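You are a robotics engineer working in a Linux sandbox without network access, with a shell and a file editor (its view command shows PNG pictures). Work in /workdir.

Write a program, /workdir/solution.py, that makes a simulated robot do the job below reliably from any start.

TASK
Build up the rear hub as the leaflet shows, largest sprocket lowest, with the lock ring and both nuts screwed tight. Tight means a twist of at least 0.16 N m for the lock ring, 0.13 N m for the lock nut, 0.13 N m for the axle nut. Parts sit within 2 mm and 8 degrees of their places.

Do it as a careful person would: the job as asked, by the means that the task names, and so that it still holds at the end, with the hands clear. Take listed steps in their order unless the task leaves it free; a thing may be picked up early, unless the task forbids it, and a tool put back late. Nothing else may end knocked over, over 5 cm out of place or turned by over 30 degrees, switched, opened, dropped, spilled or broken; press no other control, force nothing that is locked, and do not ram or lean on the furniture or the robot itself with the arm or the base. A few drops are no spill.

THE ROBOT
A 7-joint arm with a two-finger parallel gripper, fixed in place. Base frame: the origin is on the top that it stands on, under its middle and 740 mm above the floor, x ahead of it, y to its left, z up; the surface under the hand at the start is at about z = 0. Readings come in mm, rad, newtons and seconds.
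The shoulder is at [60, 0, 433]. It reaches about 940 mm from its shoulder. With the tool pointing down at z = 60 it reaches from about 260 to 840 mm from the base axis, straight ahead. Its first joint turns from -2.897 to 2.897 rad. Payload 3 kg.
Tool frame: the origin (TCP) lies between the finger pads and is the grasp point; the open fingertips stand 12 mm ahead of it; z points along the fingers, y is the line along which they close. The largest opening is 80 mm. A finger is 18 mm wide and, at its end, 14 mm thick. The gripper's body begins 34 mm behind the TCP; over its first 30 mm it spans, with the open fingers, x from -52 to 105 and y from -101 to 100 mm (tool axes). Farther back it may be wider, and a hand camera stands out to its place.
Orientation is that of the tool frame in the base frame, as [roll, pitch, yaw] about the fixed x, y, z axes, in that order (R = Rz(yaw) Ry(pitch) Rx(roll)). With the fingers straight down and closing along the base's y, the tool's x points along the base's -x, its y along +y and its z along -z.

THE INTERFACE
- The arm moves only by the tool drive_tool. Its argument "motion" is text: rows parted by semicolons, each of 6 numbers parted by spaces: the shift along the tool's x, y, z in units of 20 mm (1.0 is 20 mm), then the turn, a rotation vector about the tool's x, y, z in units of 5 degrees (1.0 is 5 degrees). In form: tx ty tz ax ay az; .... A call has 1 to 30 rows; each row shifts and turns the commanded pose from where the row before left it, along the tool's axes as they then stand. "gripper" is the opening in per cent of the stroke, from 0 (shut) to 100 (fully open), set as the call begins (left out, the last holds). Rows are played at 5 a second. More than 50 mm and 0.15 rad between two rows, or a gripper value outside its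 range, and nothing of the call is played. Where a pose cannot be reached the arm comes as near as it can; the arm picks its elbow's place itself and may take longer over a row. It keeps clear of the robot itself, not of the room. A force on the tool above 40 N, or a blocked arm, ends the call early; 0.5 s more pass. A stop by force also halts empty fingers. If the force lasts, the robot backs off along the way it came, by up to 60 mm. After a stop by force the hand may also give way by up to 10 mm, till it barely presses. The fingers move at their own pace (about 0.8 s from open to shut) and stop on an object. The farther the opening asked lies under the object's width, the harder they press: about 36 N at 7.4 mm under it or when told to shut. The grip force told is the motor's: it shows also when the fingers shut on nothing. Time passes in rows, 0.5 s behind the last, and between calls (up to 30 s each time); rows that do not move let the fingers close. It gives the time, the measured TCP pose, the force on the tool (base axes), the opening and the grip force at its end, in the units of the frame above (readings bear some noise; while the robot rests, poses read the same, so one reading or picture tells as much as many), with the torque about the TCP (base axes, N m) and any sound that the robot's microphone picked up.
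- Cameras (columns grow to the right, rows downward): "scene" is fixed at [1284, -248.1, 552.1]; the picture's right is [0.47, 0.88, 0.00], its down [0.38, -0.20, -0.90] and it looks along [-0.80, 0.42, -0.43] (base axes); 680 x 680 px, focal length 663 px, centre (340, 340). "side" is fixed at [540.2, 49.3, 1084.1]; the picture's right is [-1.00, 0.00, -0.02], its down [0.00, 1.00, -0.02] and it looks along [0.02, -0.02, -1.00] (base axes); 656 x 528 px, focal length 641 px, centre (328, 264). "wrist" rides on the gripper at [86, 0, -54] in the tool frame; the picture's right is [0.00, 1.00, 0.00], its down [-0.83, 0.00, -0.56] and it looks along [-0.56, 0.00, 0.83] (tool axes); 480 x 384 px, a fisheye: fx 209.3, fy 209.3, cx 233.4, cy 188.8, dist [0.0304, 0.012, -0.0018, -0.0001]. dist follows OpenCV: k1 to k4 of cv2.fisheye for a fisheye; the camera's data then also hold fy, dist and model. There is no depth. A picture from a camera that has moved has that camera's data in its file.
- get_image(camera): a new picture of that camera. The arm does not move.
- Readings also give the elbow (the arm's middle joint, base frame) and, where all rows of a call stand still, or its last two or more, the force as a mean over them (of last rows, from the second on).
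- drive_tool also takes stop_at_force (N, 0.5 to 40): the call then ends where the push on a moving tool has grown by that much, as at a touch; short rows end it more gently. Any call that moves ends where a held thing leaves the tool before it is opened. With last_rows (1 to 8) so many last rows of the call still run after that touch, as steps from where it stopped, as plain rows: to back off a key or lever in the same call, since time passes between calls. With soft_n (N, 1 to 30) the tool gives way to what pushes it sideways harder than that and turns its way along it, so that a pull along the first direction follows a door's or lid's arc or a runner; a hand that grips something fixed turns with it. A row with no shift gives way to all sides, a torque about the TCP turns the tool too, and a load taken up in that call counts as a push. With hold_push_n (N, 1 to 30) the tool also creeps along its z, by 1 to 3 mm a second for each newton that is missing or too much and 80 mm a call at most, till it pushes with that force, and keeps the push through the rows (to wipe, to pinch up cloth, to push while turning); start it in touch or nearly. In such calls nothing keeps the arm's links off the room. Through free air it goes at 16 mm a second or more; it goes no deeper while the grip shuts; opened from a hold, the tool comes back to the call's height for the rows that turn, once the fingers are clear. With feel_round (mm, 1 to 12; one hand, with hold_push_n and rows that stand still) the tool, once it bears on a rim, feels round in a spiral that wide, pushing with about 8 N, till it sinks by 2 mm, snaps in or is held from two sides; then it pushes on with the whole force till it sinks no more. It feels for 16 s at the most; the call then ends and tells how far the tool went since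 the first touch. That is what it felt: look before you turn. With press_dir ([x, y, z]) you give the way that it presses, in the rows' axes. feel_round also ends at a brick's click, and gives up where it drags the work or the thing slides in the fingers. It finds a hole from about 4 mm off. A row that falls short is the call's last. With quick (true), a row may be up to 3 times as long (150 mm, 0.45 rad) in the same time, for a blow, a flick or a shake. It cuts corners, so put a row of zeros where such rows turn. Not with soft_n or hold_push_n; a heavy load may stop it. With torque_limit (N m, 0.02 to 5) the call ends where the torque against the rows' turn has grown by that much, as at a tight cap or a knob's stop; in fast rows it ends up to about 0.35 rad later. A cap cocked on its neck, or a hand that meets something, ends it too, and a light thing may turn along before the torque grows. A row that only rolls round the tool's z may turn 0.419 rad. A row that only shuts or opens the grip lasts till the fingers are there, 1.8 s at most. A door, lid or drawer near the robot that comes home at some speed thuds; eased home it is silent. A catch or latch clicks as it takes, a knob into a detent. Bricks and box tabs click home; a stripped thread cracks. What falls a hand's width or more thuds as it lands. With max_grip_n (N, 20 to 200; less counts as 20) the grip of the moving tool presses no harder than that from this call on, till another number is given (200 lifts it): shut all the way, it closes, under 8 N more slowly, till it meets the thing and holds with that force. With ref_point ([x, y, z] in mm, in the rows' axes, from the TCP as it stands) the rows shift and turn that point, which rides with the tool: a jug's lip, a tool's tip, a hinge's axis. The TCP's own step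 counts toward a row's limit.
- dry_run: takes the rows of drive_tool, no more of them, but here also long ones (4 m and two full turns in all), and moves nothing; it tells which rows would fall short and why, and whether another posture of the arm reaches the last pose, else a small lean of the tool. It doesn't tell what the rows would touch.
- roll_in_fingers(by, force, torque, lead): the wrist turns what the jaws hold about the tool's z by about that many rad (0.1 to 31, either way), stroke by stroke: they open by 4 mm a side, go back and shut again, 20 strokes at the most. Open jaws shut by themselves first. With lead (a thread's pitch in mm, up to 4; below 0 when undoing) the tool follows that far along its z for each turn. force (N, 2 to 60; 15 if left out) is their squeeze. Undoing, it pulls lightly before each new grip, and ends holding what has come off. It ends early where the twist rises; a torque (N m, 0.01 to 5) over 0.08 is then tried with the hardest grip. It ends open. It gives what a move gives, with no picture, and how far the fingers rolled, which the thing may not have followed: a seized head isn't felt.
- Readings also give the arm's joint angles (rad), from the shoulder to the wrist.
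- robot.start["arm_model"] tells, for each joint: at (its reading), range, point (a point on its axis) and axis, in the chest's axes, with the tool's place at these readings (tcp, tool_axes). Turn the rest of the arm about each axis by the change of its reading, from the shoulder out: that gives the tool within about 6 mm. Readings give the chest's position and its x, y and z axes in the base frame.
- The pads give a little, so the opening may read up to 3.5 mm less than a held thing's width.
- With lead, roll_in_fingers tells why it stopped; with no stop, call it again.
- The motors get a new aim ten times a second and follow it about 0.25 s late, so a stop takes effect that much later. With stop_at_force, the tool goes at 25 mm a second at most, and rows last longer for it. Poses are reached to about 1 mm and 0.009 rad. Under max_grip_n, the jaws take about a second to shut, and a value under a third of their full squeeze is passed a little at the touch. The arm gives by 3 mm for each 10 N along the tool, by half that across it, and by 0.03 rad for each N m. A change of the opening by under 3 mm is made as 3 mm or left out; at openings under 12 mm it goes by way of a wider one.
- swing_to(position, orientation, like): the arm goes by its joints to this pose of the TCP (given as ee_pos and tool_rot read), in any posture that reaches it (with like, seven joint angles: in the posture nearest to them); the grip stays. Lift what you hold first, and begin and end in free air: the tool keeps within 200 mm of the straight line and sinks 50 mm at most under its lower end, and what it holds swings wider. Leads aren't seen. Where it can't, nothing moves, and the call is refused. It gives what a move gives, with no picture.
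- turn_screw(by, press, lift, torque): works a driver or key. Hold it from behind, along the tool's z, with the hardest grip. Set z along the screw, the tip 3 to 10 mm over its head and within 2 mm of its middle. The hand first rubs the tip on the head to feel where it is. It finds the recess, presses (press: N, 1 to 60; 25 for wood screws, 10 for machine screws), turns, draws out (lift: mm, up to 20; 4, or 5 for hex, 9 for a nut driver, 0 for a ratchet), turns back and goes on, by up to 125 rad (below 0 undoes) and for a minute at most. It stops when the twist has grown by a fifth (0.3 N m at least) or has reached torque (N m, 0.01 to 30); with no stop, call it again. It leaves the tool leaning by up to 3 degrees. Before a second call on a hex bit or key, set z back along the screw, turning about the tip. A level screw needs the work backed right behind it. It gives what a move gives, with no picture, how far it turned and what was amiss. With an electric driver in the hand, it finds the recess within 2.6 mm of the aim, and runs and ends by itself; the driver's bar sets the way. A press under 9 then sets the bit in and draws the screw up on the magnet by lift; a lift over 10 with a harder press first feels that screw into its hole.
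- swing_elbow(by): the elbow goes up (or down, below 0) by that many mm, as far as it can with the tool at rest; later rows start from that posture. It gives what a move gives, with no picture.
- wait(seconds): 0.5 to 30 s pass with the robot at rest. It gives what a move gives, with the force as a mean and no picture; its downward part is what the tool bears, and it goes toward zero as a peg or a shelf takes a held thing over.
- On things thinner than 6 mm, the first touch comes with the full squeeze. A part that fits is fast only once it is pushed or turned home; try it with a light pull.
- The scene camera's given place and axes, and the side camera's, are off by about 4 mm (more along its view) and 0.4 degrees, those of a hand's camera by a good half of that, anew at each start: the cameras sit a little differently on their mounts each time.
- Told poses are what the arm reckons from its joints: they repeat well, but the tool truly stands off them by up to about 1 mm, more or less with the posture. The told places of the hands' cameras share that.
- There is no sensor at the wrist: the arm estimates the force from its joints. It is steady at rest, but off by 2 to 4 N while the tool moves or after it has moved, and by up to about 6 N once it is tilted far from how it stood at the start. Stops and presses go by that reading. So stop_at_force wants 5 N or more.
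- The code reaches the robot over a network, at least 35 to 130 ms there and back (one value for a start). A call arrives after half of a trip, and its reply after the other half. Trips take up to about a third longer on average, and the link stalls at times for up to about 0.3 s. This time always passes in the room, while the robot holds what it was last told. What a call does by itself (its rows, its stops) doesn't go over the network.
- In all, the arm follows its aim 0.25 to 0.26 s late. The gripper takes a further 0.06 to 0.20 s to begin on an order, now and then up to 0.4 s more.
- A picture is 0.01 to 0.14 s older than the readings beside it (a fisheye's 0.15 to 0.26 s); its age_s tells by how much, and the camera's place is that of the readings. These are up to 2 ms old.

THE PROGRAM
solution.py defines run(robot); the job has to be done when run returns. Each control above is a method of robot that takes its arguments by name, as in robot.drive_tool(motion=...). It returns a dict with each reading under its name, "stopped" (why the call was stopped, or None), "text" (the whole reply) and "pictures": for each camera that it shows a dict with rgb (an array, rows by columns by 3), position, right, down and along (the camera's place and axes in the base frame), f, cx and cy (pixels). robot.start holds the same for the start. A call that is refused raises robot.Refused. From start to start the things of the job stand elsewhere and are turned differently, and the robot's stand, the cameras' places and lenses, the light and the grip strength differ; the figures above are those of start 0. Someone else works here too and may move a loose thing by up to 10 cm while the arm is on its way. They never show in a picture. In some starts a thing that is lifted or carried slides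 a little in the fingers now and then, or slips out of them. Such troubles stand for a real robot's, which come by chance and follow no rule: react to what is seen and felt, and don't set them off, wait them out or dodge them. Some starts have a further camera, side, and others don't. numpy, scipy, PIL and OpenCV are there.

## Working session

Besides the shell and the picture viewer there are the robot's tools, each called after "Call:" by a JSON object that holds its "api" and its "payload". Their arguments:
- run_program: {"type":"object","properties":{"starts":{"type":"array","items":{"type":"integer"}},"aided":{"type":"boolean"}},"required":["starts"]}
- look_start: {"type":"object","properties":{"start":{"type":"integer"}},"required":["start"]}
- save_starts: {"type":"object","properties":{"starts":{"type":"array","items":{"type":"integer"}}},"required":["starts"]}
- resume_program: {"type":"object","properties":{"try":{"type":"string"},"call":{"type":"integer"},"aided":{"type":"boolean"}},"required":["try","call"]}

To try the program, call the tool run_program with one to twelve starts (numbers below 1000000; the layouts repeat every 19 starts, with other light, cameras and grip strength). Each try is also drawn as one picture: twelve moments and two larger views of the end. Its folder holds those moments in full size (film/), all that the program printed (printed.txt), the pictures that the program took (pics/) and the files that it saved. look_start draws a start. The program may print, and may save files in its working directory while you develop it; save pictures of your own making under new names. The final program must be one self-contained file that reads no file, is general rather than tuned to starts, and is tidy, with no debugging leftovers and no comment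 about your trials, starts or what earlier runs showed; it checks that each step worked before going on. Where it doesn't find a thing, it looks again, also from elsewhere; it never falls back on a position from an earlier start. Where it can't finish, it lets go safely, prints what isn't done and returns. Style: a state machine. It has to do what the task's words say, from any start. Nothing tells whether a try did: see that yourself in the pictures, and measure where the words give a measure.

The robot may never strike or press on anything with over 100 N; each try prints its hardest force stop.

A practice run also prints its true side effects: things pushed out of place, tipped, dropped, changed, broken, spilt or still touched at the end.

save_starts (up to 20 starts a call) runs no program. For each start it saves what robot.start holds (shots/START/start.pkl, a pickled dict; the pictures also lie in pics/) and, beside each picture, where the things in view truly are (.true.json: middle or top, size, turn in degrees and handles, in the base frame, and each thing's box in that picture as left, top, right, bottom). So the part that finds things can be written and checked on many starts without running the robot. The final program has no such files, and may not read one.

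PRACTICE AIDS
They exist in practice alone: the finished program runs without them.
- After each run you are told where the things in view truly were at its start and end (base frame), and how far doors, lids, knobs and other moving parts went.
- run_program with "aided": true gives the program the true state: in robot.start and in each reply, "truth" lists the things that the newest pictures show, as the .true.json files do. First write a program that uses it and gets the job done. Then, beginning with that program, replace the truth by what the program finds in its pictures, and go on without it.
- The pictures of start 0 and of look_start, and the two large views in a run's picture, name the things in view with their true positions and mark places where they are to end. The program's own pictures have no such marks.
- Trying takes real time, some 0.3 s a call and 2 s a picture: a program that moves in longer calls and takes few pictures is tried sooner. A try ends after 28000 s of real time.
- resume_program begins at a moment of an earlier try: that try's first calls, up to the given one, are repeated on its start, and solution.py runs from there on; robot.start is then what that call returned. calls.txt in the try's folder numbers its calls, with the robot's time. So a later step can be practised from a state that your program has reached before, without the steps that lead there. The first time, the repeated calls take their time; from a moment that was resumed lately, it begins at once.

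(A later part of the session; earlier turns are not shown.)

```bash
cd /workdir; cat src/22_fit.py src/25_parts.py
```

```text
# ---------------------------------------------------------------- shapes and their edges in pictures

class Solid:
    """A box (three half sizes) or a tube (radius, half height and bore)."""

    def __init__(self, T, half, bore=0.0):
        self.T, self.half, self.bore = T, np.array(half, float), bore
        self.back = inverse(T)

    def placed(self, T):
        return Solid(T @ self.T, self.half, self.bore)

    def distance(self, points):
        local = np.abs(points @ self.back[:3, :3].T.astype(points.dtype) + self.back[:3, 3].astype(points.dtype))
        if len(self.half) == 2:
            local = np.column_stack([np.hypot(local[:, 0], local[:, 1]), local[:, 2]])
        out = local - self.half.astype(points.dtype)
        outside = np.maximum(out, 0)
        return np.sqrt(np.einsum('ij,ij->i', outside, outside)) + np.minimum(out.max(1), 0)

    def hides(self, points, eye, margin=0.0):
        """Whether the solid, grown by the margin, lies between each point and the eye."""
        a = apply(self.back, points)
        d = apply(self.back, eye) - a + 1e-9
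        half = self.half + margin
        slabs = slice(2, 3) if len(half) == 2 else slice(0, 3)
        size = half[-1] if len(half) == 2 else half
        t = np.stack([(-size - a[:, slabs]) / d[:, slabs], (size - a[:, slabs]) / d[:, slabs]])
        low, high = np.maximum(t.min(0).max(1), 0), np.minimum(t.max(0).min(1), 1)
        if len(half) == 3:
            return low < high
        a, d = a[:, :2], d[:, :2]
        nearest = np.clip(-(a * d).sum(1) / (d * d).sum(1), low, high)
        radius = [np.linalg.norm(a + d * s[:, None], axis=1) for s in (nearest, low, high)]
        return (low < high) & (radius[0] < half[0]) & (np.maximum(radius[1], radius[2]) > self.bore - margin)


def tube(radius, low, high, bore=0.0):
    return Solid(pose((0, 0, (low + high) / 2)), (radius, (high - low) / 2), bore)


def box(low, high):
    return Solid(pose(np.add(low, high) / 2), np.subtract(high, low) / 2)


def hidden(points, eye, solids, margin=0.0):
    out = np.zeros(len(points), bool)
    for solid in solids:
        out |= solid.hides(points, eye, margin)
    return out


class Shape:
    """The sharp edges and round walls of a thing, and the solids that fill it."""
    SPACING = 0.7

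    def __init__(self, *solids):
        self.solids = list(solids)
        self.sharp = np.zeros((0, 4, 3))
        self.walls = []

    def _add(self, points, along, face, other_face):
        self.sharp = np.concatenate([self.sharp, np.stack(np.broadcast_arrays(points, along, face, other_face), 1)])

    def lathe(self, *profile):
        """A turned surface: (radius, height) points, with the material to the left of the way."""
        profile = np.array(profile, float)
        normals = unit(np.diff(profile, axis=0) @ [[0, -1], [1, 0]])
        for (r, z), before, after in zip(profile[1:], normals, normals[1:]):
            out = circle(1, 0, int(2 * np.pi * r / self.SPACING))
            self._add(out * r + EZ * z, np.cross(EZ, out), out * before[0] + EZ * before[1], out * after[0] + EZ * after[1])
        self.walls += [(a, b, n) for a, b, n in zip(profile, profile[1:], normals) if n[0] > 0.5]
        return self

    def prism(self, outline, low, high, corners=False):
        """Upright walls on an outline, which runs anticlockwise round the material."""
        start = np.c_[np.asarray(outline, float)[:, :2], np.zeros(len(outline))]
        step = np.roll(start, -1, 0) - start
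        length = np.linalg.norm(step, axis=1)
        ends = np.cumsum(length)
        s = np.arange(self.SPACING / 2, ends[-1], self.SPACING)
        i = np.searchsorted(ends, s)
        along = unit(step)
        out = np.cross(along, EZ)
        points = start[i] + along[i] * (s - ends[i] + length[i])[:, None]
        self._add(points + EZ * high, along[i], out[i], EZ)
        self._add(points + EZ * low, along[i], out[i], -EZ)
        if corners:
            heights = np.arange(low + self.SPACING, high, self.SPACING)[:, None] * EZ
            for corner, face, other_face in zip(start, out, np.roll(out, 1, 0)):
                self._add(corner + heights, EZ, face, other_face)
        return self

    def holes(self, count, ring, radius, low, high, first=0.0):
        for centre in circle(ring, 0, count) @ turn(EZ, first).T:
            self.prism(centre + circle(radius, 0, 24)[::-1], low, high)
        return self

    def edges(self, eye):
        """Points and directions of the edges that face the eye, and which of them are outlines."""
        points, along = self.sharp[:, 0], self.sharp[:, 1]
        facing = (np.einsum('nfk,nk->nf', self.sharp[:, 2:], eye - points) > 0).sum(1)
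        parts = [(points[facing > 0], along[facing > 0], facing[facing > 0] == 1)]
        far, bearing = np.hypot(*eye[:2]) + 1e-9, np.degrees(np.arctan2(eye[1], eye[0]))
        for a, b, n in self.walls:
            cosine = (n[0] * a[0] - n[1] * (eye[2] - a[1])) / (n[0] * far)
            share = np.arange(self.SPACING, np.linalg.norm(b - a), self.SPACING)[:, None] / np.linalg.norm(b - a)
            for side in (-1, 1) if abs(cosine) < 1 else ():
                out = heading(bearing + side * np.degrees(np.arccos(cosine)))
                p, q = out * a[0] + EZ * a[1], out * b[0] + EZ * b[1]
                parts.append((p + share * (q - p), np.tile(unit(q - p), (len(share), 1)), np.ones(len(share), bool)))
        points, along, outline = (np.concatenate(column) for column in zip(*parts))
        seen = ~hidden(points, eye, self.solids, -0.4)
        return points[seen], along[seen], outline[seen]


def hand_solids(opening):
    """What the wrist camera sees of the hand, in the tool frame."""
    solids = [box((-24, -104, -80), (24, 104, -33))]
    for side in (-1, 1):
        for x, y0, y1, z0, z1 in ((9.5, 0, 15, -6, 12.5), (11, 3, 21, -14, -4), (11, 8, 28, -34, -12)):
            y = sorted((side * (opening / 2 + y0), side * (opening / 2 + y1)))
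            solids.append(box((-x, y[0], z0), (x, y[1], z1)))
    return solids


class Sight:
    """A shape in a picture; place(x) is its pose for the parameters x."""

    def __init__(self, picture, shape, place, blockers=()):
        self.picture, self.shape, self.place = picture, shape, place
        self.blockers = list(blockers)
        if picture.tool is not None:
            self.blockers += [solid.placed(picture.tool) for solid in hand_solids(picture.opening)]

    def samples(self, x, most):
        """Visible edge points (shape frame), their pixels and the edges' normals there."""
        T, picture = self.place(x), self.picture
        points, along, outline = self.shape.edges(apply(np.linalg.inv(T), picture.eye))
        world = apply(T, points)
        pixels = picture.project(world)
        along = picture.project(apply(T, points + along * Shape.SPACING)) - pixels
        length = np.linalg.norm(along, axis=1) * picture.holds(pixels)
        pitch = max(1.5, length.sum() / most)
        keep = np.flatnonzero(np.diff(np.cumsum(length) // pitch, prepend=0) > 0)
        keep = keep[~hidden(world[keep], picture.eye, self.blockers, 0.8)]
        return points[keep], pixels[keep], unit(along[keep]) @ [[0, 1], [-1, 0]], outline[keep]

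    def measure(self, x, spread, reach, most):
        """How each edge point moves with the parameters, and the edges found across it."""
        points, pixels, normals, outline = self.samples(x, most)
        moves = [self.picture.project(apply(self.place(x + 0.01 * step), points)) - pixels for step in np.diag(spread)]
        slope = np.einsum('pnk,nk->np', moves, normals) / 0.01
        offsets, strength = self.picture.edges_across(pixels, normals, reach)
        return slope, offsets, strength, np.where(outline, 1.0, 0.6)


class Fit:
    """The parameters at which the sights' edges lie best on the pictures' edges.

    x are the parameters, error their uncertainty, score the share of the edges that was found and
    support the number of edge points that was found."""

    def __init__(self, sights, spread, x=None, search=1500, rounds=3, most=700):
        self.sights, self.spread, self.most = sights, np.array(spread, float), most
        self.prior = np.zeros(len(spread)) if x is None else np.array(x, float)
        self.x = self.prior.copy()
        self.score, self.support, self.error = 0.0, 0.0, self.spread
        if search:
            self._search(search)
        for width in (1.3, 0.9, 0.7, 0.7)[-rounds - 1:]:
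            found = self._measure(4)
            if len(found[0]) < 8:
                return
            self.x = self.x + self._climb(found, np.zeros(len(spread)), [width] * 4) * self.spread
        slope, offsets, strength, weight = self._measure(3)
        near = (strength * np.exp(-0.5 * (offsets / 0.7) ** 2)).max(1) * weight
        self.support, self.score = near.sum(), near.sum() / max(weight.sum(), 8)
        self.error = self.spread * np.sqrt(np.diag(np.linalg.inv(self._normal_matrix(slope, near))))

    def _measure(self, reach):
        found = [sight.measure(self.x, self.spread, reach, self.most) for sight in self.sights]
        return [np.concatenate(column) for column in zip(*found)]

    def _normal_matrix(self, slope, weight):
        return slope.T @ (slope * weight[:, None]) + np.eye(len(self.x))

    def _climb(self, found, step, widths):
        slope, offsets, strength, weight = found
        rows = np.arange(len(slope))
        for width in widths:
            near = strength * np.exp(-0.5 * ((offsets - (slope @ step)[:, None]) / width) ** 2)
            best = near.argmax(1)
            w = near[rows, best] * weight
            pull = slope.T @ (w * offsets[rows, best]) - (self.x - self.prior) / self.spread
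            step = np.linalg.solve(self._normal_matrix(slope, w), pull)
        return step

    def _search(self, count):
        slope = self._measure(2)[0]
        if len(slope) < 8:
            return
        swing = np.percentile(np.linalg.norm(slope, axis=1), 80)
        found = self._measure(int(np.clip(2.5 * swing + 2, 4, 24)))
        slope, offsets, strength, weight = (column[::1 + len(slope) // 300] for column in found)

        def merit(steps, width):
            misses = (offsets - (steps @ slope.T)[..., None]).astype(np.float32) / width
            return (strength * np.maximum(1 - misses * misses / 4, 0)).max(2) @ weight / weight.sum() - 0.004 * (steps ** 2).sum(1)

        steps = RNG.normal(0, 1, (count, len(self.x))) * RNG.uniform(0, 1, (count, 1)) ** 0.3
        width = float(np.clip(swing / 4, 0.9, 1.8))
        steps = steps[np.argsort(-merit(steps, width))[:12]]
        steps = np.array([self._climb(found, step, np.linspace(width, 0.8, 6)) for step in steps])
        self.x = self.x + steps[np.argmax(merit(steps, 0.7))] * self.spread


# ---------------------------------------------------------------- the kit

BOARD_TOP, RIM, COLLAR, TIP = 8.8, 160.4, 168.5, 210.2
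SPLINE = 40.0
STANDING = turn(EX, 90) @ turn(EZ, 5)


def rectangle(x, y):
    return [(-x, -y), (x, -y), (x, y), (-x, y)]


def repeated(count, angles, radii):
    """An outline made of the same few polar points, count times round."""
    around = (np.arange(count)[:, None] * 360.0 / count + angles).ravel()
    return heading(around) * np.tile(radii, count)[:, None]


def ring_shape(bore, *outside):
    """A turned ring: its bore and the (radius, height) points of its outside, from the bottom up."""
    low, high = outside[0][1], outside[-1][1]
    solids = [tube(min(a[0], b[0]), a[1], b[1], bore) for a, b in zip(outside, outside[1:]) if b[1] > a[1]]
    middle = (bore, (low + high) / 2)
    return Shape(*solids).lathe(middle, (bore, low), *outside, (bore, high), middle)


def nut_shape(height):
    shape = Shape(tube(8.5, -height / 2, height / 2, 5.2))
    return shape.prism(circle(9.85, 0, 6), -height / 2, height / 2, True).prism(circle(5.3)[::-1], -height / 2, height / 2)


def sprocket_shape(teeth):
    pitch = 6.35 / np.sin(np.pi / teeth)
    phase = np.array([-0.4, -0.3, -0.2, -0.12, -0.04, 0.04, 0.12, 0.2, 0.3, 0.4, 0.5])
    rise = np.interp(np.abs(phase), [0.04, 0.12, 0.2, 0.3, 0.4, 0.5], [2.0, 0.9, -0.9, -2.8, -3.7, -3.9])
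    shape = Shape().prism(repeated(teeth, phase * 360 / teeth, pitch + rise), -0.9, 0.9)
    shape.prism(repeated(9, [9, 9, 20, 31, 31, 40], [16.4, 17.6, 17.6, 17.6, 16.4, 16.4])[::-1], -0.9, 0.9)
    if teeth > 18:
        shape.holes(9, pitch - 13.9, 4.8, -0.9, 0.9, 20)
    elif teeth == 18:
        shape.holes(9, 25.1, 2.7, -0.9, 0.9, 20)
    return shape, pitch + 1.6


def hub_shape():
    shape = Shape(box((-55, -42, 9), (55, 42, 36)), box((-25.5, -15, 36), (25.5, 15, 52)), tube(13, 52, 120),
                  tube(28.5, 68.5, 71), tube(28.5, 119, 121), tube(22, 121, 126.5), tube(16.2, 126, RIM, 15.1),
                  tube(15.1, 126, 152), tube(8.4, 152, COLLAR), tube(4.7, COLLAR, TIP))
    shape.prism(rectangle(54.6, 41.5), 9.5, 35.7, True).prism(rectangle(25.5, 15), 37, 52, True)
    shape.lathe((0, 70.4), (28.4, 70.4), (28.4, 70.6), (0, 70.6)).holes(18, 25, 1.1, 70.9, 71)
    shape.lathe((0, 120.3), (28.4, 120.3), (28.4, 120.5), (0, 120.5)).holes(18, 25, 1.1, 120.7, 120.8)
    shape.lathe((16.1, RIM - 1), (16.1, RIM), (15.1, RIM), (15.1, 155)).lathe((17.1, 130), (17.1, 158))
    shape.lathe((8.4, 153), (8.4, COLLAR), (0, COLLAR)).lathe((4.6, COLLAR + 1), (4.6, TIP - 2))
    return shape.lathe((4.0, TIP - 1), (4.0, TIP - 0.3), (0, TIP - 0.3))


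class Part:
    """One part of the kit: its seat is the height of its origin on the finished hub."""

    def __init__(self, name, kind, shape, radius, seat, home=None, below=0.9, above=None, **facts):
        self.name, self.kind, self.shape, self.radius, self.seat, self.home = name, kind, shape, radius, seat, home
        self.below, self.above = below, below if above is None else above
        self.solids = shape.solids or [tube(radius, -self.below, self.above, 16.4)]
        self.teeth, self.colour, self.twist = facts.get('teeth'), facts.get('colour'), facts.get('twist')
        self.pose = None


def kit():
    """The parts in the leaflet's order; home is the pose of a part's holder on the board."""
    guard = Shape().prism(circle(62, 0, 120), -1, 1).prism(circle(17.6, 0, 60)[::-1], -1, 1).holes(12, 44, 5.4, -1, 1)
    parts = [Part('spoke guard', 'plate', guard, 62, 128.0, pose((-175, 95, 71), STANDING), 1.0)]
    slots = ((28, -205, 45), (24, -140, -2), (21, -225, -42), (18, -130, -78), (16, -225, -110), (14, -130, -145), (12, -215, -160))
    for i, (teeth, x, y) in enumerate(slots):
        shape, radius = sprocket_shape(teeth)
        parts.append(Part('%d tooth sprocket' % teeth, 'plate' if radius > 39 else 'cog', shape, radius, 129.9 + 4.95 * i,
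                          pose((x, y, 9 + radius), STANDING), teeth=teeth))
        if i < 6:
            parts.append(Part('spacer %d' % (i + 1), 'spacer', ring_shape(17.7, (20.4, -1.5), (20.4, 1.5)), 20.5,
                              132.4 + 4.95 * i, pose((110 + 75 * (i % 3), 78 - 75 * (i // 3), 26.5)), 1.5))
    lock_ring = ring_shape(11.6, (14.7, -8.7), (14.7, -3.3), (19.8, -3.3), (19.8, 3.3))
    seal = ring_shape(5.3, (13.9, -2.4), (13.9, 2.4), (9.9, 5.5))
    return parts + [
        Part('lock ring', 'ring', lock_ring, 20.0, 163.8, None, 8.7, 3.3, colour='gold', twist=0.16),
        Part('dust seal', 'ring', seal, 14.0, 170.9, None, 2.4, 5.5, colour='black'),
        Part('axle sleeve', 'ring', ring_shape(5.5, (8.35, -5.5), (8.35, 5.5)), 8.4, 182.0, None, 5.5, colour='silver'),
        Part('lock nut', 'nut', nut_shape(6), 8.5, 190.5, None, 3.0, colour='black', twist=0.13),
        Part('washer', 'ring', ring_shape(5.3, (10.5, -1), (10.5, 1)), 10.5, 194.5, pose((185, -140, 21)), 1.0, colour='silver'),
        Part('axle nut', 'nut', nut_shape(8), 8.5, 199.5, None, 4.0, colour='silver', twist=0.13)]


def furniture(parts):
    """The solids that stand fast with the board, in its frame."""
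    solids = [box((-300, -180, 0), (300, 120, BOARD_TOP)), box((-2000, 560, -500), (2000, 760, 1500)),
              box((-230, -15, -170), (230, 115, 170)).placed(pose((240, 240, 135), turn(EX, -28)))]
    for part in parts:
        if part.home is not None:
            foot = pose(part.home[:3, 3] * (1, 1, 0))
            if part.kind == 'spacer':
                solids.append(box((-8, -19, 0), (8, 19, 25)).placed(foot))
            elif part.kind == 'ring':
                solids.append(tube(7, 0, 20).placed(foot))
            else:
                half = max(25, 0.55 * part.radius)
                solids += [box((-half, y, 0), (half, y + 5.5, 25)).placed(foot) for y in (-7, 1.5)]
    return solids
```

```bash
cd /workdir; cat src/27_find.py src/30_arm.py
```

```text
# ---------------------------------------------------------------- finding things

def nudge(x):
    """A small change of pose: shifts in mm, then turns in degrees, about x, y and z."""
    return pose(x[:3], rotmat(np.radians(x[3:6])))


def tints(rgb):
    """How much redder than green, and how much greener than blue, each pixel is (-1 to 1)."""
    r, g, b = np.moveaxis(np.asarray(rgb, np.float32) + 6, -1, 0)
    return (r - g) / (r + g), (g - b) / (g + b)


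def top_view(picture, points):
    """The picture's colours at a grid of points, and where it shows them."""
    pixels = picture.project(points)
    shown = picture.holds(pixels) & ((points - picture.eye) @ picture.T[:3, 2] > 0)
    return picture.sample(picture.rgb, np.where(shown[..., None], pixels, 0)), shown


def disc_filter(image, radius, hole=0.0):
    span = np.arange(-int(radius) - 1, int(radius) + 2)
    r = np.hypot(*np.meshgrid(span, span))
    kernel = np.clip(radius - r + 0.5, 0, 1) * (np.clip(r - hole + 0.5, 0, 1) if hole else 1)
    return cv2.filter2D(image.astype(np.float32), -1, (kernel / kernel.sum()).astype(np.float32))


def find_board(picture, parts):
    """(score, pose) of the board, from the six red spacers and the hub's blue block."""
    cell = 3.0
    grid = np.stack(np.meshgrid(np.arange(-500, 1100, cell), np.arange(-1000, 1000, cell), [27.0]), -1)[:, :, 0]
    rgb, shown = top_view(picture, grid)
    rg, gb = tints(rgb)
    red = np.clip(rg - gb, -0.1, 0.35) * shown
    ring = disc_filter(red, 22 / cell, 16 / cell) - np.maximum(disc_filter(red, 11 / cell), disc_filter(red, 36 / cell, 29 / cell))
    ring = ndimage.maximum_filter(np.clip(ring / 0.15, 0, 1), 3)
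    blue = disc_filter(np.clip((-rg - 2 * gb) / 0.15, 0, 1) * (gb < 0.02) * shown, 45 / cell)
    spots = np.array([part.home[:3, 3] for part in parts if part.kind == 'spacer'])
    rows, columns = np.nonzero(blue > 0.1)
    best = (0.0, None)
    for yaw in np.arange(0, 360, 1.5) if len(rows) else ():
        steps = np.round(spots @ turn(EZ, yaw).T / cell).astype(int)
        score = 3 * blue[rows, columns] + sum(ring[(rows + dy) % len(ring), (columns + dx) % ring.shape[1]] for dx, dy, _ in steps)
        i = score.argmax()
        if score[i] > best[0]:
            best = (score[i], pose(grid[rows[i], columns[i]] * (1, 1, 0), turn(EZ, yaw)))
    return best

# ---------------------------------------------------------------- the arm's model

LINKS = [(0, 0, 0), (0, 0, -1), (0, 316, 1), (82.5, 0, 1), (-82.5, 384, -1), (0, 0, 1), (88, 0, 1)]
JOINT_SIGN = np.array([1, 1, 1, -1, 1, -1, 1.0])
JOINT_ZERO = np.array([0, 0, 0, 0, 0, np.pi, np.pi / 4])
FLANGE_TO_TOOL = pose((0, 0, 207), turn(EZ, 135))
LINK_BALLS = {
    2: [(0, 0, -200, 62), (0, 0, -130, 62), (0, 0, -60, 62), (82, 60, 0, 60), (82, 20, 0, 60)],
    3: [(0, 0, 20, 60), (0, 0, 60, 60), (-82, 95, 0, 60), (-82, 55, 0, 60)],
    4: [(0, 35, 0, 55), (0, 60, 0, 55), (0, 84, 0, 54), (0, 0, -230, 58), (0, 35, -190, 54),
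        (0, 70, -145, 42), (0, 85, -105, 40), (0, 92, -60, 42)],
    5: [(0, 0, 9, 55), (45, 10, 0, 52), (88, 38, 0, 50), (88, 0, 0, 50), (88, -22, 0, 50)],
}


def hand_balls(opening):
    """Balls (x, y, z, radius) in the tool frame that fill the hand at this opening."""
    balls = [(0, y, -55, 21) for y in np.linspace(-80, 80, 15)]
    balls += [(0, y, -82, 29) for y in np.linspace(-72, 72, 9)]
    balls += [(x, y, -39, 5) for x in (-15, 0, 15) for y in np.linspace(-95, 95, 23)]
    balls += [(x, y, z, 8) for x in (-44, -32) for y in (-10, 0, 10) for z in (-55, -65, -75)]
    balls += [(92, 0, -64, 25), (66, 0, -78, 11), (48, 0, -85, 11), (0, 0, -130, 47), (0, 65, -115, 22)]
    balls += [(x, y, -135, 25) for x in (-15, 15) for y in (-45, -68)]
    finger = [(x, y, z, 2) for x in (-7, -3.5, 0, 3.5, 7) for y in (2, 7, 12) for z in (10, 5.5, 1, -3)]
    finger += [(x, y, z, 5) for x in (-5, 5) for y, z in ((10, -7), (15, -14), (20, -21), (20, -29))]
    balls += [(x, side * (y + opening / 2), z, r) for side in (-1, 1) for x, y, z, r in finger]
    return np.array(balls, float)


class Kinematics:
    """Forward and inverse kinematics for batches of postures."""

    def __init__(self, start):
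        self.shoulder = np.array(start['arm_model']['point'][0], float) + start['chest position']
        self.low, self.high = np.array(start['arm_model']['range'], float).T

    def frames(self, Q):
        Q = np.atleast_2d(Q) * JOINT_SIGN + JOINT_ZERO
        T, out = pose(self.shoulder), []
        for (a, d, twist), q in zip(LINKS, Q.T):
            c, s, flat = np.cos(q), np.sin(q), float(twist == 0)
            A = np.zeros((len(Q), 4, 4))
            A[:, 0, 0], A[:, 0, 1], A[:, 0, 3] = c, -s, a
            A[:, 1, 0], A[:, 1, 1], A[:, 1, 2], A[:, 1, 3] = s * flat, c * flat, -twist, -d * twist
            A[:, 2, 0], A[:, 2, 1], A[:, 2, 2], A[:, 2, 3] = s * twist, c * twist, flat, d * flat
            A[:, 3, 3] = 1
            T = T @ A
            out.append(T)
        return np.stack(out + [T @ FLANGE_TO_TOOL], 1)

    def tool(self, q):
        return self.frames(q)[0, -1]

    def _error_and_jacobian(self, Q, T):
        F = self.frames(Q)
        tip = F[:, 7]
        spin = rotvec(T[..., :3, :3] @ tip[:, :3, :3].transpose(0, 2, 1))
        error = np.hstack([(T[..., :3, 3] - tip[:, :3, 3]) / 400, spin])
        z = F[:, :7, :3, 2] * JOINT_SIGN[:, None]
        arm = (tip[:, None, :3, 3] - F[:, :7, :3, 3]) / 400
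        return error, np.concatenate([np.cross(z, arm), z], 2).transpose(0, 2, 1)

    def solve(self, Q, T, rounds, damping=1e-5):
        """Least joint motion from Q to the tool pose T, and which postures got there."""
        for _ in range(rounds):
            error, J = self._error_and_jacobian(Q, T)
            JT = J.transpose(0, 2, 1)
            step = (JT @ np.linalg.solve(J @ JT + damping * np.eye(6), error[..., None]))[..., 0]
            step *= np.minimum(1, 0.5 / np.maximum(np.abs(step).max(1, keepdims=True), 1e-9))
            Q = np.clip(Q + step, self.low, self.high)
        return Q, np.abs(self._error_and_jacobian(Q, T)[0]).max(1) < 3e-3

    def postures(self, T, near=None, count=48):
        """Many elbow-up postures that reach T."""
        to = T[:3, 3] - 207 * T[:3, 2] - self.shoulder
        Q = RNG.uniform([-1, -0.5, -1.4, 1.3, -2.4, 0, self.low[6]], [1, 1, 1.4, 2.8, 2.4, 1.8, self.high[6]], (count, 7))
        Q[:, 0] = np.clip(np.arctan2(to[1], to[0]) + 0.5 * Q[:, 0] - 0.6 * Q[:, 2], self.low[0], self.high[0])
        if near is not None:
            Q[:6] = near + RNG.normal(0, 0.2, (6, 7)) * (np.arange(6) > 0)[:, None]
        Q, ok = self.solve(Q, T, 22, 2e-3)
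        return Q[ok & (np.abs(Q[:, 2]) < 1.9)]

    def follow(self, Q, poses):
        """The postures that the arm takes up along straight lines through the poses."""
        path, ok = [Q], np.ones(len(Q), bool)
        for A, B in zip(poses, poses[1:]):
            far, angle = gap(A, B)
            count = int(max(far / 25, angle / 0.15)) + 1
            for i in range(count):
                Q, there = self.solve(Q, between(A, B, (i + 1) / count), 2)
                ok &= there & (np.abs(Q - path[-1]).max(1) < 0.45)
                path.append(Q)
        return np.stack(path, 1), ok

    def slack(self, Q):
        """The least distance (rad) of any joint from its limits."""
        return np.minimum(Q - self.low, self.high - Q).min(-1)

    def dexterity(self, Q):
        """The Jacobian's least singular value: small where the arm is stretched out."""
        return np.linalg.svd(self._error_and_jacobian(Q, np.eye(4))[1], compute_uv=False)[:, -1]


class Room:
    """What the robot may not touch: named lists of solids in the base frame."""

    def __init__(self, kin):
        self.kin = kin
        self.things = {
            'table': [box((-3000, -3000, -1000), (3000, 3000, 0))],
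            'stand': [box((-203, -142, -2), (153, 222, 102))],
            'column': [tube(80, 100, 500).placed(pose(kin.shoulder * (1, 1, 0)))],
        }

    def solids(self, skip=()):
        return [solid for name, solids in self.things.items() if name not in skip for solid in solids]

    def distance(self, points, skip=()):
        """Signed distance of each point from the nearest solid; beyond 120 mm it is not exact."""
        flat = points.reshape(-1, 3).astype(np.float32)
        best = np.full(len(flat), 1e3, np.float32)
        low, high = flat.min(0), flat.max(0)
        for solid in self.solids(skip):
            centre = solid.T[:3, 3]
            if np.linalg.norm(centre - np.clip(centre, low, high)) < np.linalg.norm(solid.half) + 120:
                np.minimum(best, solid.distance(flat), out=best)
        return best.reshape(points.shape[:-1])

    def hand_clearance(self, T, balls, skip=()):
        """Clearance of balls that ride on the tool, for each of the tool poses T."""
        T = np.asarray(T).reshape(-1, 4, 4)
        points = balls[:, :3] @ T[:, :3, :3].transpose(0, 2, 1) + T[:, None, :3, 3]
        return (self.distance(points, skip) - balls[:, 3]).min(1)

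    def arm_clearance(self, Q):
        """Clearance of the arm's links from the room, and of the hand's camera from the forearm."""
        F = self.kin.frames(Q)
        best = np.full(len(F), 1e3)
        for link, balls in LINK_BALLS.items():
            balls = np.array(balls, float)
            points = balls[:, :3] @ F[:, link, :3, :3].transpose(0, 2, 1) + F[:, link, None, :3, 3]
            skip = ('column',) if link < 4 else ()
            best = np.minimum(best, (self.distance(points, skip) - balls[:, 3]).min(1))
            if link == 4:
                for x, y in ((92, 0), (0, 80), (0, -80)):
                    corner = F[:, 7, :3, :] @ (x, y, -70, 1)
                    apart = np.linalg.norm(points - corner[:, None], axis=2) - balls[:, 3] - 25
                    best = np.minimum(best, apart.min(1) + 10)
        return best

    def best_posture(self, poses, near=None, count=48):
        """(merit, postures along the way) of the best start for straight moves through the poses."""
        Q = self.kin.postures(poses[0], near, count)
        if not len(Q):
            return -np.inf, None
        paths, ok = self.kin.follow(Q, poses)
        paths = paths[ok]
        if not len(paths):
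            return -np.inf, None
        flat = paths.reshape(-1, 7)
        clear = self.arm_clearance(flat).reshape(paths.shape[:2]).min(1)
        slack = self.kin.slack(paths).min(1)
        nimble = self.kin.dexterity(flat).reshape(paths.shape[:2]).min(1)
        merit = np.minimum(clear, 35) / 35 + np.minimum(slack, 0.35) / 0.35 + np.minimum(nimble, 0.2) / 0.2
        merit -= 0.1 * np.abs(paths[:, 0, 2])
        if near is not None:
            merit -= 0.06 * np.abs(paths[:, 0] - near).sum(1)
        merit[(clear < 8) | (slack < 0.05) | (nimble < 0.04)] = -np.inf
        best = int(np.argmax(merit))
        return merit[best], paths[best]

    def _leg_is_free(self, a, b, balls, margins):
        count = int(np.abs(b - a).max() / 0.05) + 2
        Q = np.linspace(a, b, count)
        clear = np.minimum(self.arm_clearance(Q), self.hand_clearance(self.kin.frames(Q)[:, 7], balls))
        need = np.minimum(25, np.minimum(*[m + 60 * np.abs(Q - q).max(1) for q, m in margins]))
        return bool((clear > need).all())

    def _levelled(self, way):
        """The same way in short legs, with the tool's x axis kept level."""
        out = [way[0]]
        for a, b in zip(way, way[1:]):
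            for q in np.linspace(a, b, int(np.abs(b - a).max() / 0.8) + 2)[1:]:
                T = self.kin.tool(q)
                x = unit(T[:3, 0] * (1, 1, 0))
                R = rotmat(np.cross(T[:3, 0], x)) @ T[:3, :3]
                out.append(self.kin.solve(q[None], pose(T[:3, 3], R), 8, 1e-3)[0][0])
        return out[:-1] + [way[-1]]

    def _stays_level(self, way):
        Q = np.concatenate([np.linspace(a, b, 5) for a, b in zip(way, way[1:])])
        return np.abs(self.kin.frames(Q)[:, 7, 2, 0]).max() < 0.2

    def route(self, a, b, balls, level=False):
        """Postures from a to b between which straight joint moves are free."""
        margins = [(q, min(self.arm_clearance(q)[0], self.hand_clearance(self.kin.tool(q), balls)[0]) - 3) for q in (a, b)]

        def raised(q, by):
            return self.kin.solve(q[None], shifted(self.kin.tool(q), by * EZ), 8, 1e-2)[0][0]

        def detours():
            yield []
            for by in (80, 160, 260):
                up_a, up_middle, up_b = (raised(q, by) for q in (a, (a + b) / 2, b))
                yield from ([up_middle], [up_a], [up_b], [up_a, up_b], [up_a, raised(up_middle, by / 2), up_b])
            for _ in range(120):
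                yield [np.clip(raised(q, RNG.uniform(40, 250)) + RNG.normal(0, 0.3, 7), self.kin.low + 0.05, self.kin.high - 0.05)
                       for q in (a, b)]

        for via in detours():
            way = [a] + via + [b]
            if level and not self._stays_level(way):
                way = self._levelled(way)
                if not self._stays_level(way):
                    continue
            if all(self._leg_is_free(p, q, balls, margins) for p, q in zip(way, way[1:])):
                return way[1:]
        raise Trouble('no free way for the arm')
```

```bash
cd /workdir; cat src/40_motion.py src/50_grips.py
```

```text
# ---------------------------------------------------------------- motion

class Arm:
    """Moves the hand, keeping track of its commanded pose (aim) and its measured one (T)."""

    def __init__(self, robot):
        self.robot = robot
        self.kin = Kinematics(robot.start)
        self.room = Room(self.kin)
        self._note(robot.start)
        self.aim = self.T
        self.load, self.level = np.zeros((0, 4)), False
        self.told_mount = inverse(self.T) @ camera_pose(robot.start['pictures']['wrist'])
        self.mount = self.told_mount

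    def _note(self, reply):
        self.reply = reply
        self.T = pose(reply['ee_pos'], Rotation.from_euler('xyz', reply['tool_rot']).as_matrix())
        self.q = np.array(reply['joint angles'], float)
        self.opening = float(reply['opening'])
        return reply

    def balls(self, opening=None):
        return np.vstack([hand_balls(self.opening if opening is None else opening), self.load])

    def look(self, camera='wrist'):
        self.seen = self.robot.get_image(camera=camera)
        picture = Picture(self.seen['pictures'][camera])
        if camera == 'wrist':
            picture.tool = picture.T @ inverse(self.told_mount)
            picture.T = picture.tool @ self.mount
        picture.opening = self.opening
        return picture

    def drive(self, *poses, step=45.0, spin=0.14, rest=0, opening=None, **options):
        """Go along straight lines through the poses; tells whether the way was cut short."""
        way = [self.aim]
        for T in poses:
            start = way[-1]
            far, angle = gap(start, T)
            count = int(max(far / step, angle / spin)) + 1
            way += [between(start, T, (i + 1) / count) for i in range(count)]
        way += [way[-1]] * rest
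        if opening is not None:
            options['gripper'] = float(np.clip(opening / 0.8, 0, 100))
        for first in range(0, len(way) - 1, 30):
            part = way[first:first + 31]
            steps = [inverse(a) @ b for a, b in zip(part, part[1:])]
            rows = [np.r_[D[:3, 3] / 20, np.degrees(rotvec(D[:3, :3])) / 5] for D in steps]
            reply = self._note(self.robot.drive_tool(
                motion='; '.join(' '.join('%.5f' % v for v in row) for row in rows), **options))
            self.aim = part[-1]
            if reply['stopped']:
                self._resume_from(part, reply['stopped'])
                return True
        return False

    def _resume_from(self, way, why):
        if 'measured one' in why:
            self.aim = self.T
            return
        fine = [between(a, b, s) for a, b in zip(way, way[1:]) for s in np.linspace(0, 1, 21)]
        self.aim = min(fine, key=lambda T: np.dot(gap(T, self.T), (1, 100)))

    def move(self, *poses, **options):
        """Drive through free air."""
        if self.drive(*poses, **options):
            raise Trouble('the arm was stopped: ' + self.reply['stopped'])

    def settle(self, T, within=0.12):
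        """Move to T and take out what the measured pose is off by."""
        self.move(T @ inverse(self.T) @ self.aim if gap(T, self.T)[0] < 4 else T, rest=1)
        for _ in range(3):
            if np.dot(gap(self.T, T), (1, 50)) < 2 * within:
                break
            self.move(T @ inverse(self.T) @ self.aim, rest=1)

    def grip(self, opening, **options):
        self.drive(rest=2, opening=opening, **options)

    def _straight_is_free(self, poses):
        way = [self.aim] + list(poses)
        path, ok = self.kin.follow(self.q[None], way)
        path = path[0]
        if not ok[0] or self.kin.slack(path[1:]).min() < 0.15 or self.kin.dexterity(path[1:]).min() < 0.08:
            return False
        if self.room.arm_clearance(path[1:]).min() < 15 or abs(path[-1, 2]) > 1.5:
            return False
        count = int(np.dot(gap(*way[:2]), (1 / 8, 20))) + 2
        leg = np.array([between(*way[:2], s) for s in np.linspace(0, 1, count)])
        if self.level and np.abs(leg[:, 2, 0]).max() > 0.2:
            return False
        clear = self.room.hand_clearance(leg, self.balls())
        ramp = 2.0 * np.arange(count)
        return bool((clear > np.minimum(20, np.minimum(clear[0] - 1 + ramp, clear[-1] - 1 + ramp[::-1]))).all())

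    def _swing(self, q, T):
        route = self.room.route(self.q, q, self.balls(), self.level)
        start = self.q
        for goal in route:
            count = int(np.abs(goal - start).max() / 1.2) + 1
            for i in range(count):
                like = start + (goal - start) * (i + 1) / count
                P = T if goal is q and i == count - 1 else self.kin.tool(like)
                reply = self._note(self.robot.swing_to(
                    position=P[:3, 3].tolist(), orientation=Rotation.from_matrix(P[:3, :3]).as_euler('xyz').tolist(),
                    like=like.tolist()))
                self.aim = self.T if reply['stopped'] else P
                if reply['stopped']:
                    raise Trouble('the arm was stopped: ' + reply['stopped'])
            start = goal

    def go(self, poses):
        """Get to the first pose in a posture from which the others can be reached in straight lines."""
        if self._straight_is_free(poses):
            return self.move(poses[0], rest=1)
        for _ in range(4):
            _, path = self.room.best_posture(poses, self.q)
            if path is None:
                continue
            try:
                return self._swing(path[0], poses[0])
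            except self.robot.Refused:
                self.drive(shifted(self.aim, 60 * EZ))
        raise Trouble('the arm finds no way to its goal')

    def choose(self, options, enough=2.6):
        """Of (cost, poses, anything) the one that suits the arm best."""
        best, best_merit = None, -np.inf
        for option in sorted(options, key=lambda option: option[0]):
            if 3.0 - option[0] < best_merit:
                break
            merit = self.room.best_posture(option[1], self.q, 24)[0] - option[0]
            if merit > best_merit:
                best, best_merit = option, merit
            if merit + option[0] > enough:
                break
        if best is None:
            raise Trouble('out of reach')
        return best

    def view(self, target, eyes):
        """Take a wrist picture of the target from the first of the eye points that suits."""
        options, balls = [], self.balls()
        for rank, eye in enumerate(eyes):
            for roll, pitch in itertools.product(range(0, 360, 30), (0, 15, 30)):
                camera = pose(eye, axes(target - eye, EX) @ turn(EZ, roll) @ turn(EX, -pitch))
                T = camera @ inverse(self.mount)
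                lean = angle_between(T[:3, 2], -EZ)
                if self.room.hand_clearance(T, balls)[0] > 12:
                    options.append((0.3 * rank + 0.3 * gap(T, self.aim)[1] + lean / 200, [T]))
        self.go(self.choose(options, 2.3)[1])
        return self.look()


# ---------------------------------------------------------------- grips, as poses of the tool in a part's frame

def face_grip(part, around, flip):
    """The pads pinch a plate's two faces near its rim."""
    out, depth = heading(around), min(18.0, part.radius - 30)
    return pose(out * (part.radius - depth + 12), np.column_stack([np.cross(out, flip * EZ), flip * EZ, -out]))


def rim_grip(around, lean, reach):
    """The pads close across a diameter; the hand leans from the axis towards `around`, camera uppermost,
    and the fingertips reach this far under the part's origin."""
    out, s, c = heading(around), np.sin(np.radians(lean)), np.cos(np.radians(lean))
    R = axes(-c * EZ - s * out, s * EZ - c * out)
    slant = max(abs(s), 1e-6)
    wide, long = min(18, reach / slant), min(17, reach / c)
    x = (wide + (reach - long * c) / slant) / 2 - 9
    z = 12 - (long + (reach - wide * slant) / c) / 2
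    return pose(-R @ (x * np.sign(s), 0, z), R)


def bearing(v):
    return float(np.degrees(np.arctan2(v[1], v[0])))


def load_balls(part, held):
    """Balls in the tool frame that fill a held part."""
    size = max(part.below, part.above) + 3
    points = np.vstack([circle(r, 0, int(r) + 4) for r in np.arange(part.radius - 2, 4, -14)])
    return np.c_[apply(held, points), np.full(len(points), size)]
```

```bash
cd /workdir; cat src/60_job.py
```

```text
# ---------------------------------------------------------------- the job

DOWN = turn(EY, 180)


class Job:
    """A state machine: each state is a method that returns the next state."""

    def __init__(self, robot):
        self.arm = Arm(robot)
        self.room = self.arm.room
        self.parts, self.hub_shape = kit(), hub_shape()
        self.board = self.hub = None
        self.stack = []
        self.part = self.held = None

    def run(self):
        state = self.survey
        while state is not None:
            state = state()

    # ------------------------------------------------------------ what is where

    def furnish(self):
        things = self.room.things
        things['board'] = [solid.placed(self.board) for solid in furniture(self.parts)]
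        things['hub'] = [solid.placed(self.hub) for solid in self.hub_shape.solids]
        for part in self.parts:
            if part in self.stack:
                part.pose = self.hub @ pose((0, 0, part.seat), turn(EZ, part.phase))
            things[part.name] = [] if part.pose is None else [solid.placed(part.pose) for solid in part.solids]

    def blockers(self, picture, *skip):
        solids = self.room.solids(('table', 'column') + skip)
        if self.held is not None and self.part.name not in skip:
            solids += [solid.placed(picture.tool @ self.held) for solid in self.part.solids]
        return solids

    def hub_sights(self, pictures, first=0):
        """Sights of the hub; its four parameters begin at `first`."""
        hub = self.hub
        return [Sight(picture, self.hub_shape, lambda x: hub @ pose(x[first:first + 3], turn(EZ, x[first + 3])),
                      self.blockers(picture, 'hub', 'board')) for picture in pictures]

    def measure_hub(self, pictures):
        for spread in ((1.2, 1.2, 0.7, 1), (6, 6, 1, 5)):
            fit = Fit(self.hub_sights(pictures), spread)
            note('hub', fit)
            if fit.score > 0.33:
                self.hub = fit.sights[0].place(fit.x)
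                self.furnish()
                return
        raise Trouble('the hub is not where it was')

    def measure_part(self, pictures, spread):
        part, start = self.part, self.part.pose
        fit = Fit([Sight(picture, part.shape, lambda x: start @ nudge(x), self.blockers(picture, part.name))
                   for picture in pictures], spread)
        note(part.name, fit)
        if fit.score < 0.25:
            raise Trouble('the %s is not where it was' % part.name)
        part.pose = start @ nudge(fit.x)
        self.furnish()

    # ------------------------------------------------------------ states: getting to know the bench

    def set_board(self, board):
        self.board = self.hub = board
        for part in self.parts:
            part.pose = None if part.home is None else board @ part.home
        self.furnish()

    def survey(self):
        arm = self.arm
        found = [find_board(Picture(data), self.parts) for data in arm.robot.start['pictures'].values()]
        score, board = max(found, key=lambda result: result[0])
        self.set_board(board)
        over = [[pose(board[:3, 3] + 310 * EZ, turn(EZ, yaw) @ DOWN)] for yaw in range(0, 360, 30)]
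        arm.go(arm.choose([(0.2 * gap(poses[0], arm.T)[1], poses) for poses in over])[1])
        picture = arm.look()
        score, board = find_board(picture, self.parts)
        self.set_board(board)
        fit = Fit(self.board_sights(picture, lambda x: board @ pose(x[:3], turn(EZ, x[3]))), (7, 7, 1, 2), search=5000)
        note('board', fit)
        self.set_board(fit.sights[0].place(fit.x))
        return self.calibrate

    def board_sights(self, picture, place):
        sights = [Sight(picture, self.hub_shape, place)]
        for part in self.parts:
            if part.kind == 'spacer':
                sights.append(Sight(picture, part.shape, lambda x, part=part: place(x) @ part.home, self.room.things['hub']))
        return sights

    def calibrate(self):
        """Find how the wrist camera truly sits, from pictures of the hub as the hand rolls above it."""
        arm, board = self.arm, self.board
        sweeps = [[pose(board[:3, 3] + (TIP + 28) * EZ, turn(EZ, yaw + way * i) @ DOWN) for i in range(4)]
                  for yaw in range(0, 360, 20) for way in (-80, 80)]
        poses = arm.choose([(0.1 * gap(poses[0], arm.T)[1], poses) for poses in sweeps])[1]
        arm.go(poses)
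        pictures = [arm.look()]
        for T in poses[1:]:
            arm.move(T, spin=0.41, rest=1)
            pictures.append(arm.look())

        def seen_from(C):
            return lambda x: C @ inverse(nudge(x[4:])) @ inverse(C) @ board @ pose(x[:3], turn(EZ, x[3]))

        sights = [sight for picture in pictures for sight in self.board_sights(picture, seen_from(picture.T))]
        fit = Fit(sights, (2.5, 2.5, 0.5, 0.7, 1.5, 1.5, 1.5, 0.25, 0.25, 0.25), search=8000)
        note('calibration', fit)
        arm.mount = arm.mount @ nudge(fit.x[4:])
        self.set_board(board @ pose(fit.x[:3], turn(EZ, fit.x[3])))
        return self.next_part

    def next_part(self):
        if len(self.stack) == 14:
            return None
        self.part = self.parts[len(self.stack)]
        return {'plate': self.pinch_plate, 'cog': self.take_cog, 'spacer': self.take_spacer}[self.part.kind]

    # ------------------------------------------------------------ states: picking up

    def close_on(self, T, lift):
        """Go down round the part, shut the fingers and lift it."""
        arm, part = self.arm, self.part
        arm.move(T, step=20, rest=1)
        arm.settle(T, 0.25)
        arm.grip(0)
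        self.held = inverse(arm.T) @ part.pose
        note('gripped', arm.opening, arm.reply['finger_force'], self.held[:3, 3])
        part.pose = None
        self.furnish()
        arm.load = load_balls(part, self.held)
        arm.move(shifted(arm.aim, 8 * EZ), shifted(arm.aim, 24 * EZ), shifted(arm.aim, lift * EZ), step=30)

    def pinch_plate(self):
        arm, part = self.arm, self.part
        options = []
        for flip in (1, -1):
            grip = face_grip(part, bearing(part.pose[2, :2]), flip)
            T, across = part.pose @ grip, part.pose[:3, 2]
            poses = [shifted(T, 32 * EZ + side * 65 * across) for side in (-1, 1)] + [shifted(T, 32 * EZ), T, shifted(T, 110 * EZ)]
            options.append((0.0, poses, grip))
        _, poses, grip = arm.choose(options, 3)
        arm.go(poses)
        pictures = [arm.look()]
        arm.move(poses[1], rest=1, opening=18)
        pictures.append(arm.look())
        self.measure_part(pictures, (1.5, 1.5, 1, 1, 0.3, 2))
        T = part.pose @ grip
        arm.move(shifted(T, 32 * EZ))
        self.close_on(T, 110)
        flip = np.sign(self.held[1, 2])
        self.held = pose(self.held[:3, 3] * (1, 0, 1), axes(flip * EY, self.held[:3, 0]))
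        arm.level = True
        return self.thread_plate

    def rim_reach(self):
        """How far the fingertips may stand under the part while it is let onto the splines."""
        floor = max(other.seat + other.above for other in self.stack if other.kind != 'spacer')
        return float(np.clip(157 - floor, 4.2, 9))

    def take_across(self, grips, width):
        """Grip the part across its diameter with the best of the (cost, grip)s."""
        arm, part = self.arm, self.part
        opening = min(80, width + 14)
        rise = 12 + (part.radius if abs(part.pose[2, 2]) < 0.5 else 10)
        options = []
        for cost, grip in grips:
            T = part.pose @ grip
            clear = self.room.hand_clearance([T, shifted(T, rise / 2 * EZ)], hand_balls(opening), (part.name,)).min()
            if clear > 1.5:
                options.append((cost + 0.1 * max(0, 6 - clear), [shifted(T, rise * EZ), T, shifted(T, 90 * EZ)], grip))
        _, poses, grip = arm.choose(options)
        if arm.opening < opening - 3:
            arm.grip(opening)
        arm.go(poses)
        arm.grip(opening)
        self.measure_part([arm.look()], (1.5, 1.5, 0.7, 1, 1, 2))
        self.close_on(part.pose @ grip, 90)

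    def take_cog(self):
        part = self.part
        up, pitch = bearing(part.pose[2, :2]), 360.0 / part.teeth
        arounds = [a for a in np.arange(part.teeth) * pitch + 90 + pitch / 2 if abs((a - up + 180) % 360 - 180) < 25]
        self.take_across([(abs(lean - 65) / 60 + abs((a - up + 180) % 360 - 180) / 60, rim_grip(a, lean, self.rim_reach()))
                          for a in arounds for lean in range(50, 76, 5)], 2 * part.radius)
        return self.thread_ring

    def take_spacer(self):
        self.take_across([(abs(lean - 50) / 60 + abs(off) / 200, rim_grip(side + off, lean, self.rim_reach()))
                          for side in (90, 270) for off in range(-45, 46, 15) for lean in (45, 50, 55)], 41)
        return self.thread_ring

    # ------------------------------------------------------------ states: onto the freehub

    def tool_for(self, height, phase, x=0.0, y=0.0):
        """The tool pose that puts the held part on the hub's axis at this height."""
        return self.hub @ pose((x, y, height), turn(EZ, phase)) @ inverse(self.held)

    def lowest(self, phase, opening):
        """The least height to which the open hand can bring the part."""
        heights = np.arange(RIM + 2, max(self.part.seat, 140), -0.5)
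        clear = self.room.hand_clearance([self.tool_for(h, phase) for h in heights], hand_balls(opening))
        free = np.cumprod(clear > 0.6).astype(bool)
        return heights[free][-1] if free[0] else None

    def plan_threading(self, opening, before, after):
        """Choose from which side the hand brings the part; before and after are its offsets (tool frame)."""
        part, options = self.part, []
        for phase in np.arange(0, 360, SPLINE if part.teeth else 20):
            low = self.lowest(phase, opening)
            if low is not None:
                above, deep = self.tool_for(TIP + 12, phase), self.tool_for(low, phase)
                poses = [above @ pose(before), above, deep, deep @ pose(after), shifted(deep @ pose(after), 70 * EZ)]
                options.append((0.1 * max(0, low - 155) + 0.1 * gap(above, self.arm.T)[1], poses, phase))
        _, poses, part.phase = self.arm.choose(options)
        self.arm.go(poses)

    def thread_plate(self):
        arm, part = self.arm, self.part
        after = (0, 0, -26)
        self.plan_threading(6, (-47, 0, -37), after)
        pictures = [arm.look()]
        arm.move(self.tool_for(TIP + 12, part.phase), rest=1)
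        pictures.append(arm.look())
        self.measure_hub(pictures)
        arm.move(self.tool_for(TIP + 12, part.phase), self.tool_for(RIM + 4, part.phase), step=25, rest=1)
        pictures.append(arm.look())
        self.measure_hub(pictures)
        low = self.lowest(part.phase, 6)
        probes = [(0, 0, 0)] + [(*heading(a)[:2] * r, 0) for r in (0.6, 1.2) for a in range(0, 360, 60)]
        for x, y, spin in probes:
            arm.settle(self.tool_for(RIM + 2.5, part.phase + spin, x, y))
            stopped = arm.drive(shifted(arm.aim, (low - RIM - 2.5) * EZ), step=1.5, stop_at_force=5)
            note('probe', x, y, spin, stopped, low, apply(inverse(self.hub), (arm.T @ self.held)[:3, 3]), arm.reply['force'])
            if not stopped:
                break
            arm.move(shifted(arm.aim, (RIM + 2.5 + self.hub[2, 3] - (arm.aim @ self.held)[2, 3]) * EZ))
        else:
            raise Trouble('the %s does not go on' % part.name)
        arm.grip(6)
        arm.move(arm.aim @ pose(after), step=8)
        arm.move(shifted(arm.aim, 70 * EZ), rest=1)
        return self.check_seat

    def measure_held(self, pictures):
        """Where the held part and the hub are, from the same pictures."""
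        part, held = self.part, self.held
        sights = [Sight(picture, part.shape, lambda x, T=picture.tool: T @ held @ nudge(x), self.blockers(picture, part.name))
                  for picture in pictures]
        fit = Fit(sights, (1.5, 1.5, 1, 3, 3, 3 if part.teeth else 0.1), search=4000)
        note('held', fit)
        if fit.score < 0.25:
            raise Trouble('the %s is not in the hand' % part.name)
        self.held = held @ nudge(fit.x)

    def thread_ring(self):
        arm, part = self.arm, self.part
        opening = min(80, 2 * part.radius + 8)
        back = self.held[:3, :3] @ unit(inverse(self.held)[:3, :3] @ -EZ * (1, 1, 0))
        after = 35 * self.held[:3, 2] + 45 * back
        self.plan_threading(opening, 55 * back, 0 * after)
        pictures = [arm.look()]
        arm.move(self.tool_for(TIP + 12, part.phase), rest=1)
        pictures.append(arm.look())
        self.measure_held(pictures)
        self.measure_hub(pictures)
        arm.move(self.tool_for(TIP + 12, part.phase), self.tool_for(RIM + 5, part.phase), step=25, rest=1)
        pictures.append(arm.look())
        self.measure_held(pictures[-1:])
        self.measure_hub(pictures)
        low = self.lowest(part.phase, opening) or RIM
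        arm.settle(self.tool_for(RIM + 3, part.phase))
        stopped = arm.drive(shifted(arm.aim, (low - RIM - 3) * EZ), step=1.5, stop_at_force=5)
        note('probe', stopped, low, apply(inverse(self.hub), (arm.T @ self.held)[:3, 3]), arm.reply['force'])
        self.measure_held([arm.look()])
        arm.grip(opening)
        arm.move(shifted(arm.aim, 25 * EZ), arm.aim @ pose(after), rest=1)
        return self.check_seat

    def check_seat(self):
        arm, part = self.arm, self.part
        self.held, arm.load, arm.level = None, np.zeros((0, 4)), False
        picture = arm.look()
        self.stack.append(part)
        self.furnish()
        self.measure_hub([picture])
        self.measure_part([picture], (0.4, 0.4, 1, 1, 1, 2))
        return self.next_part


def note(*things):
    pass


def run(robot):
    Job(robot).run()
```

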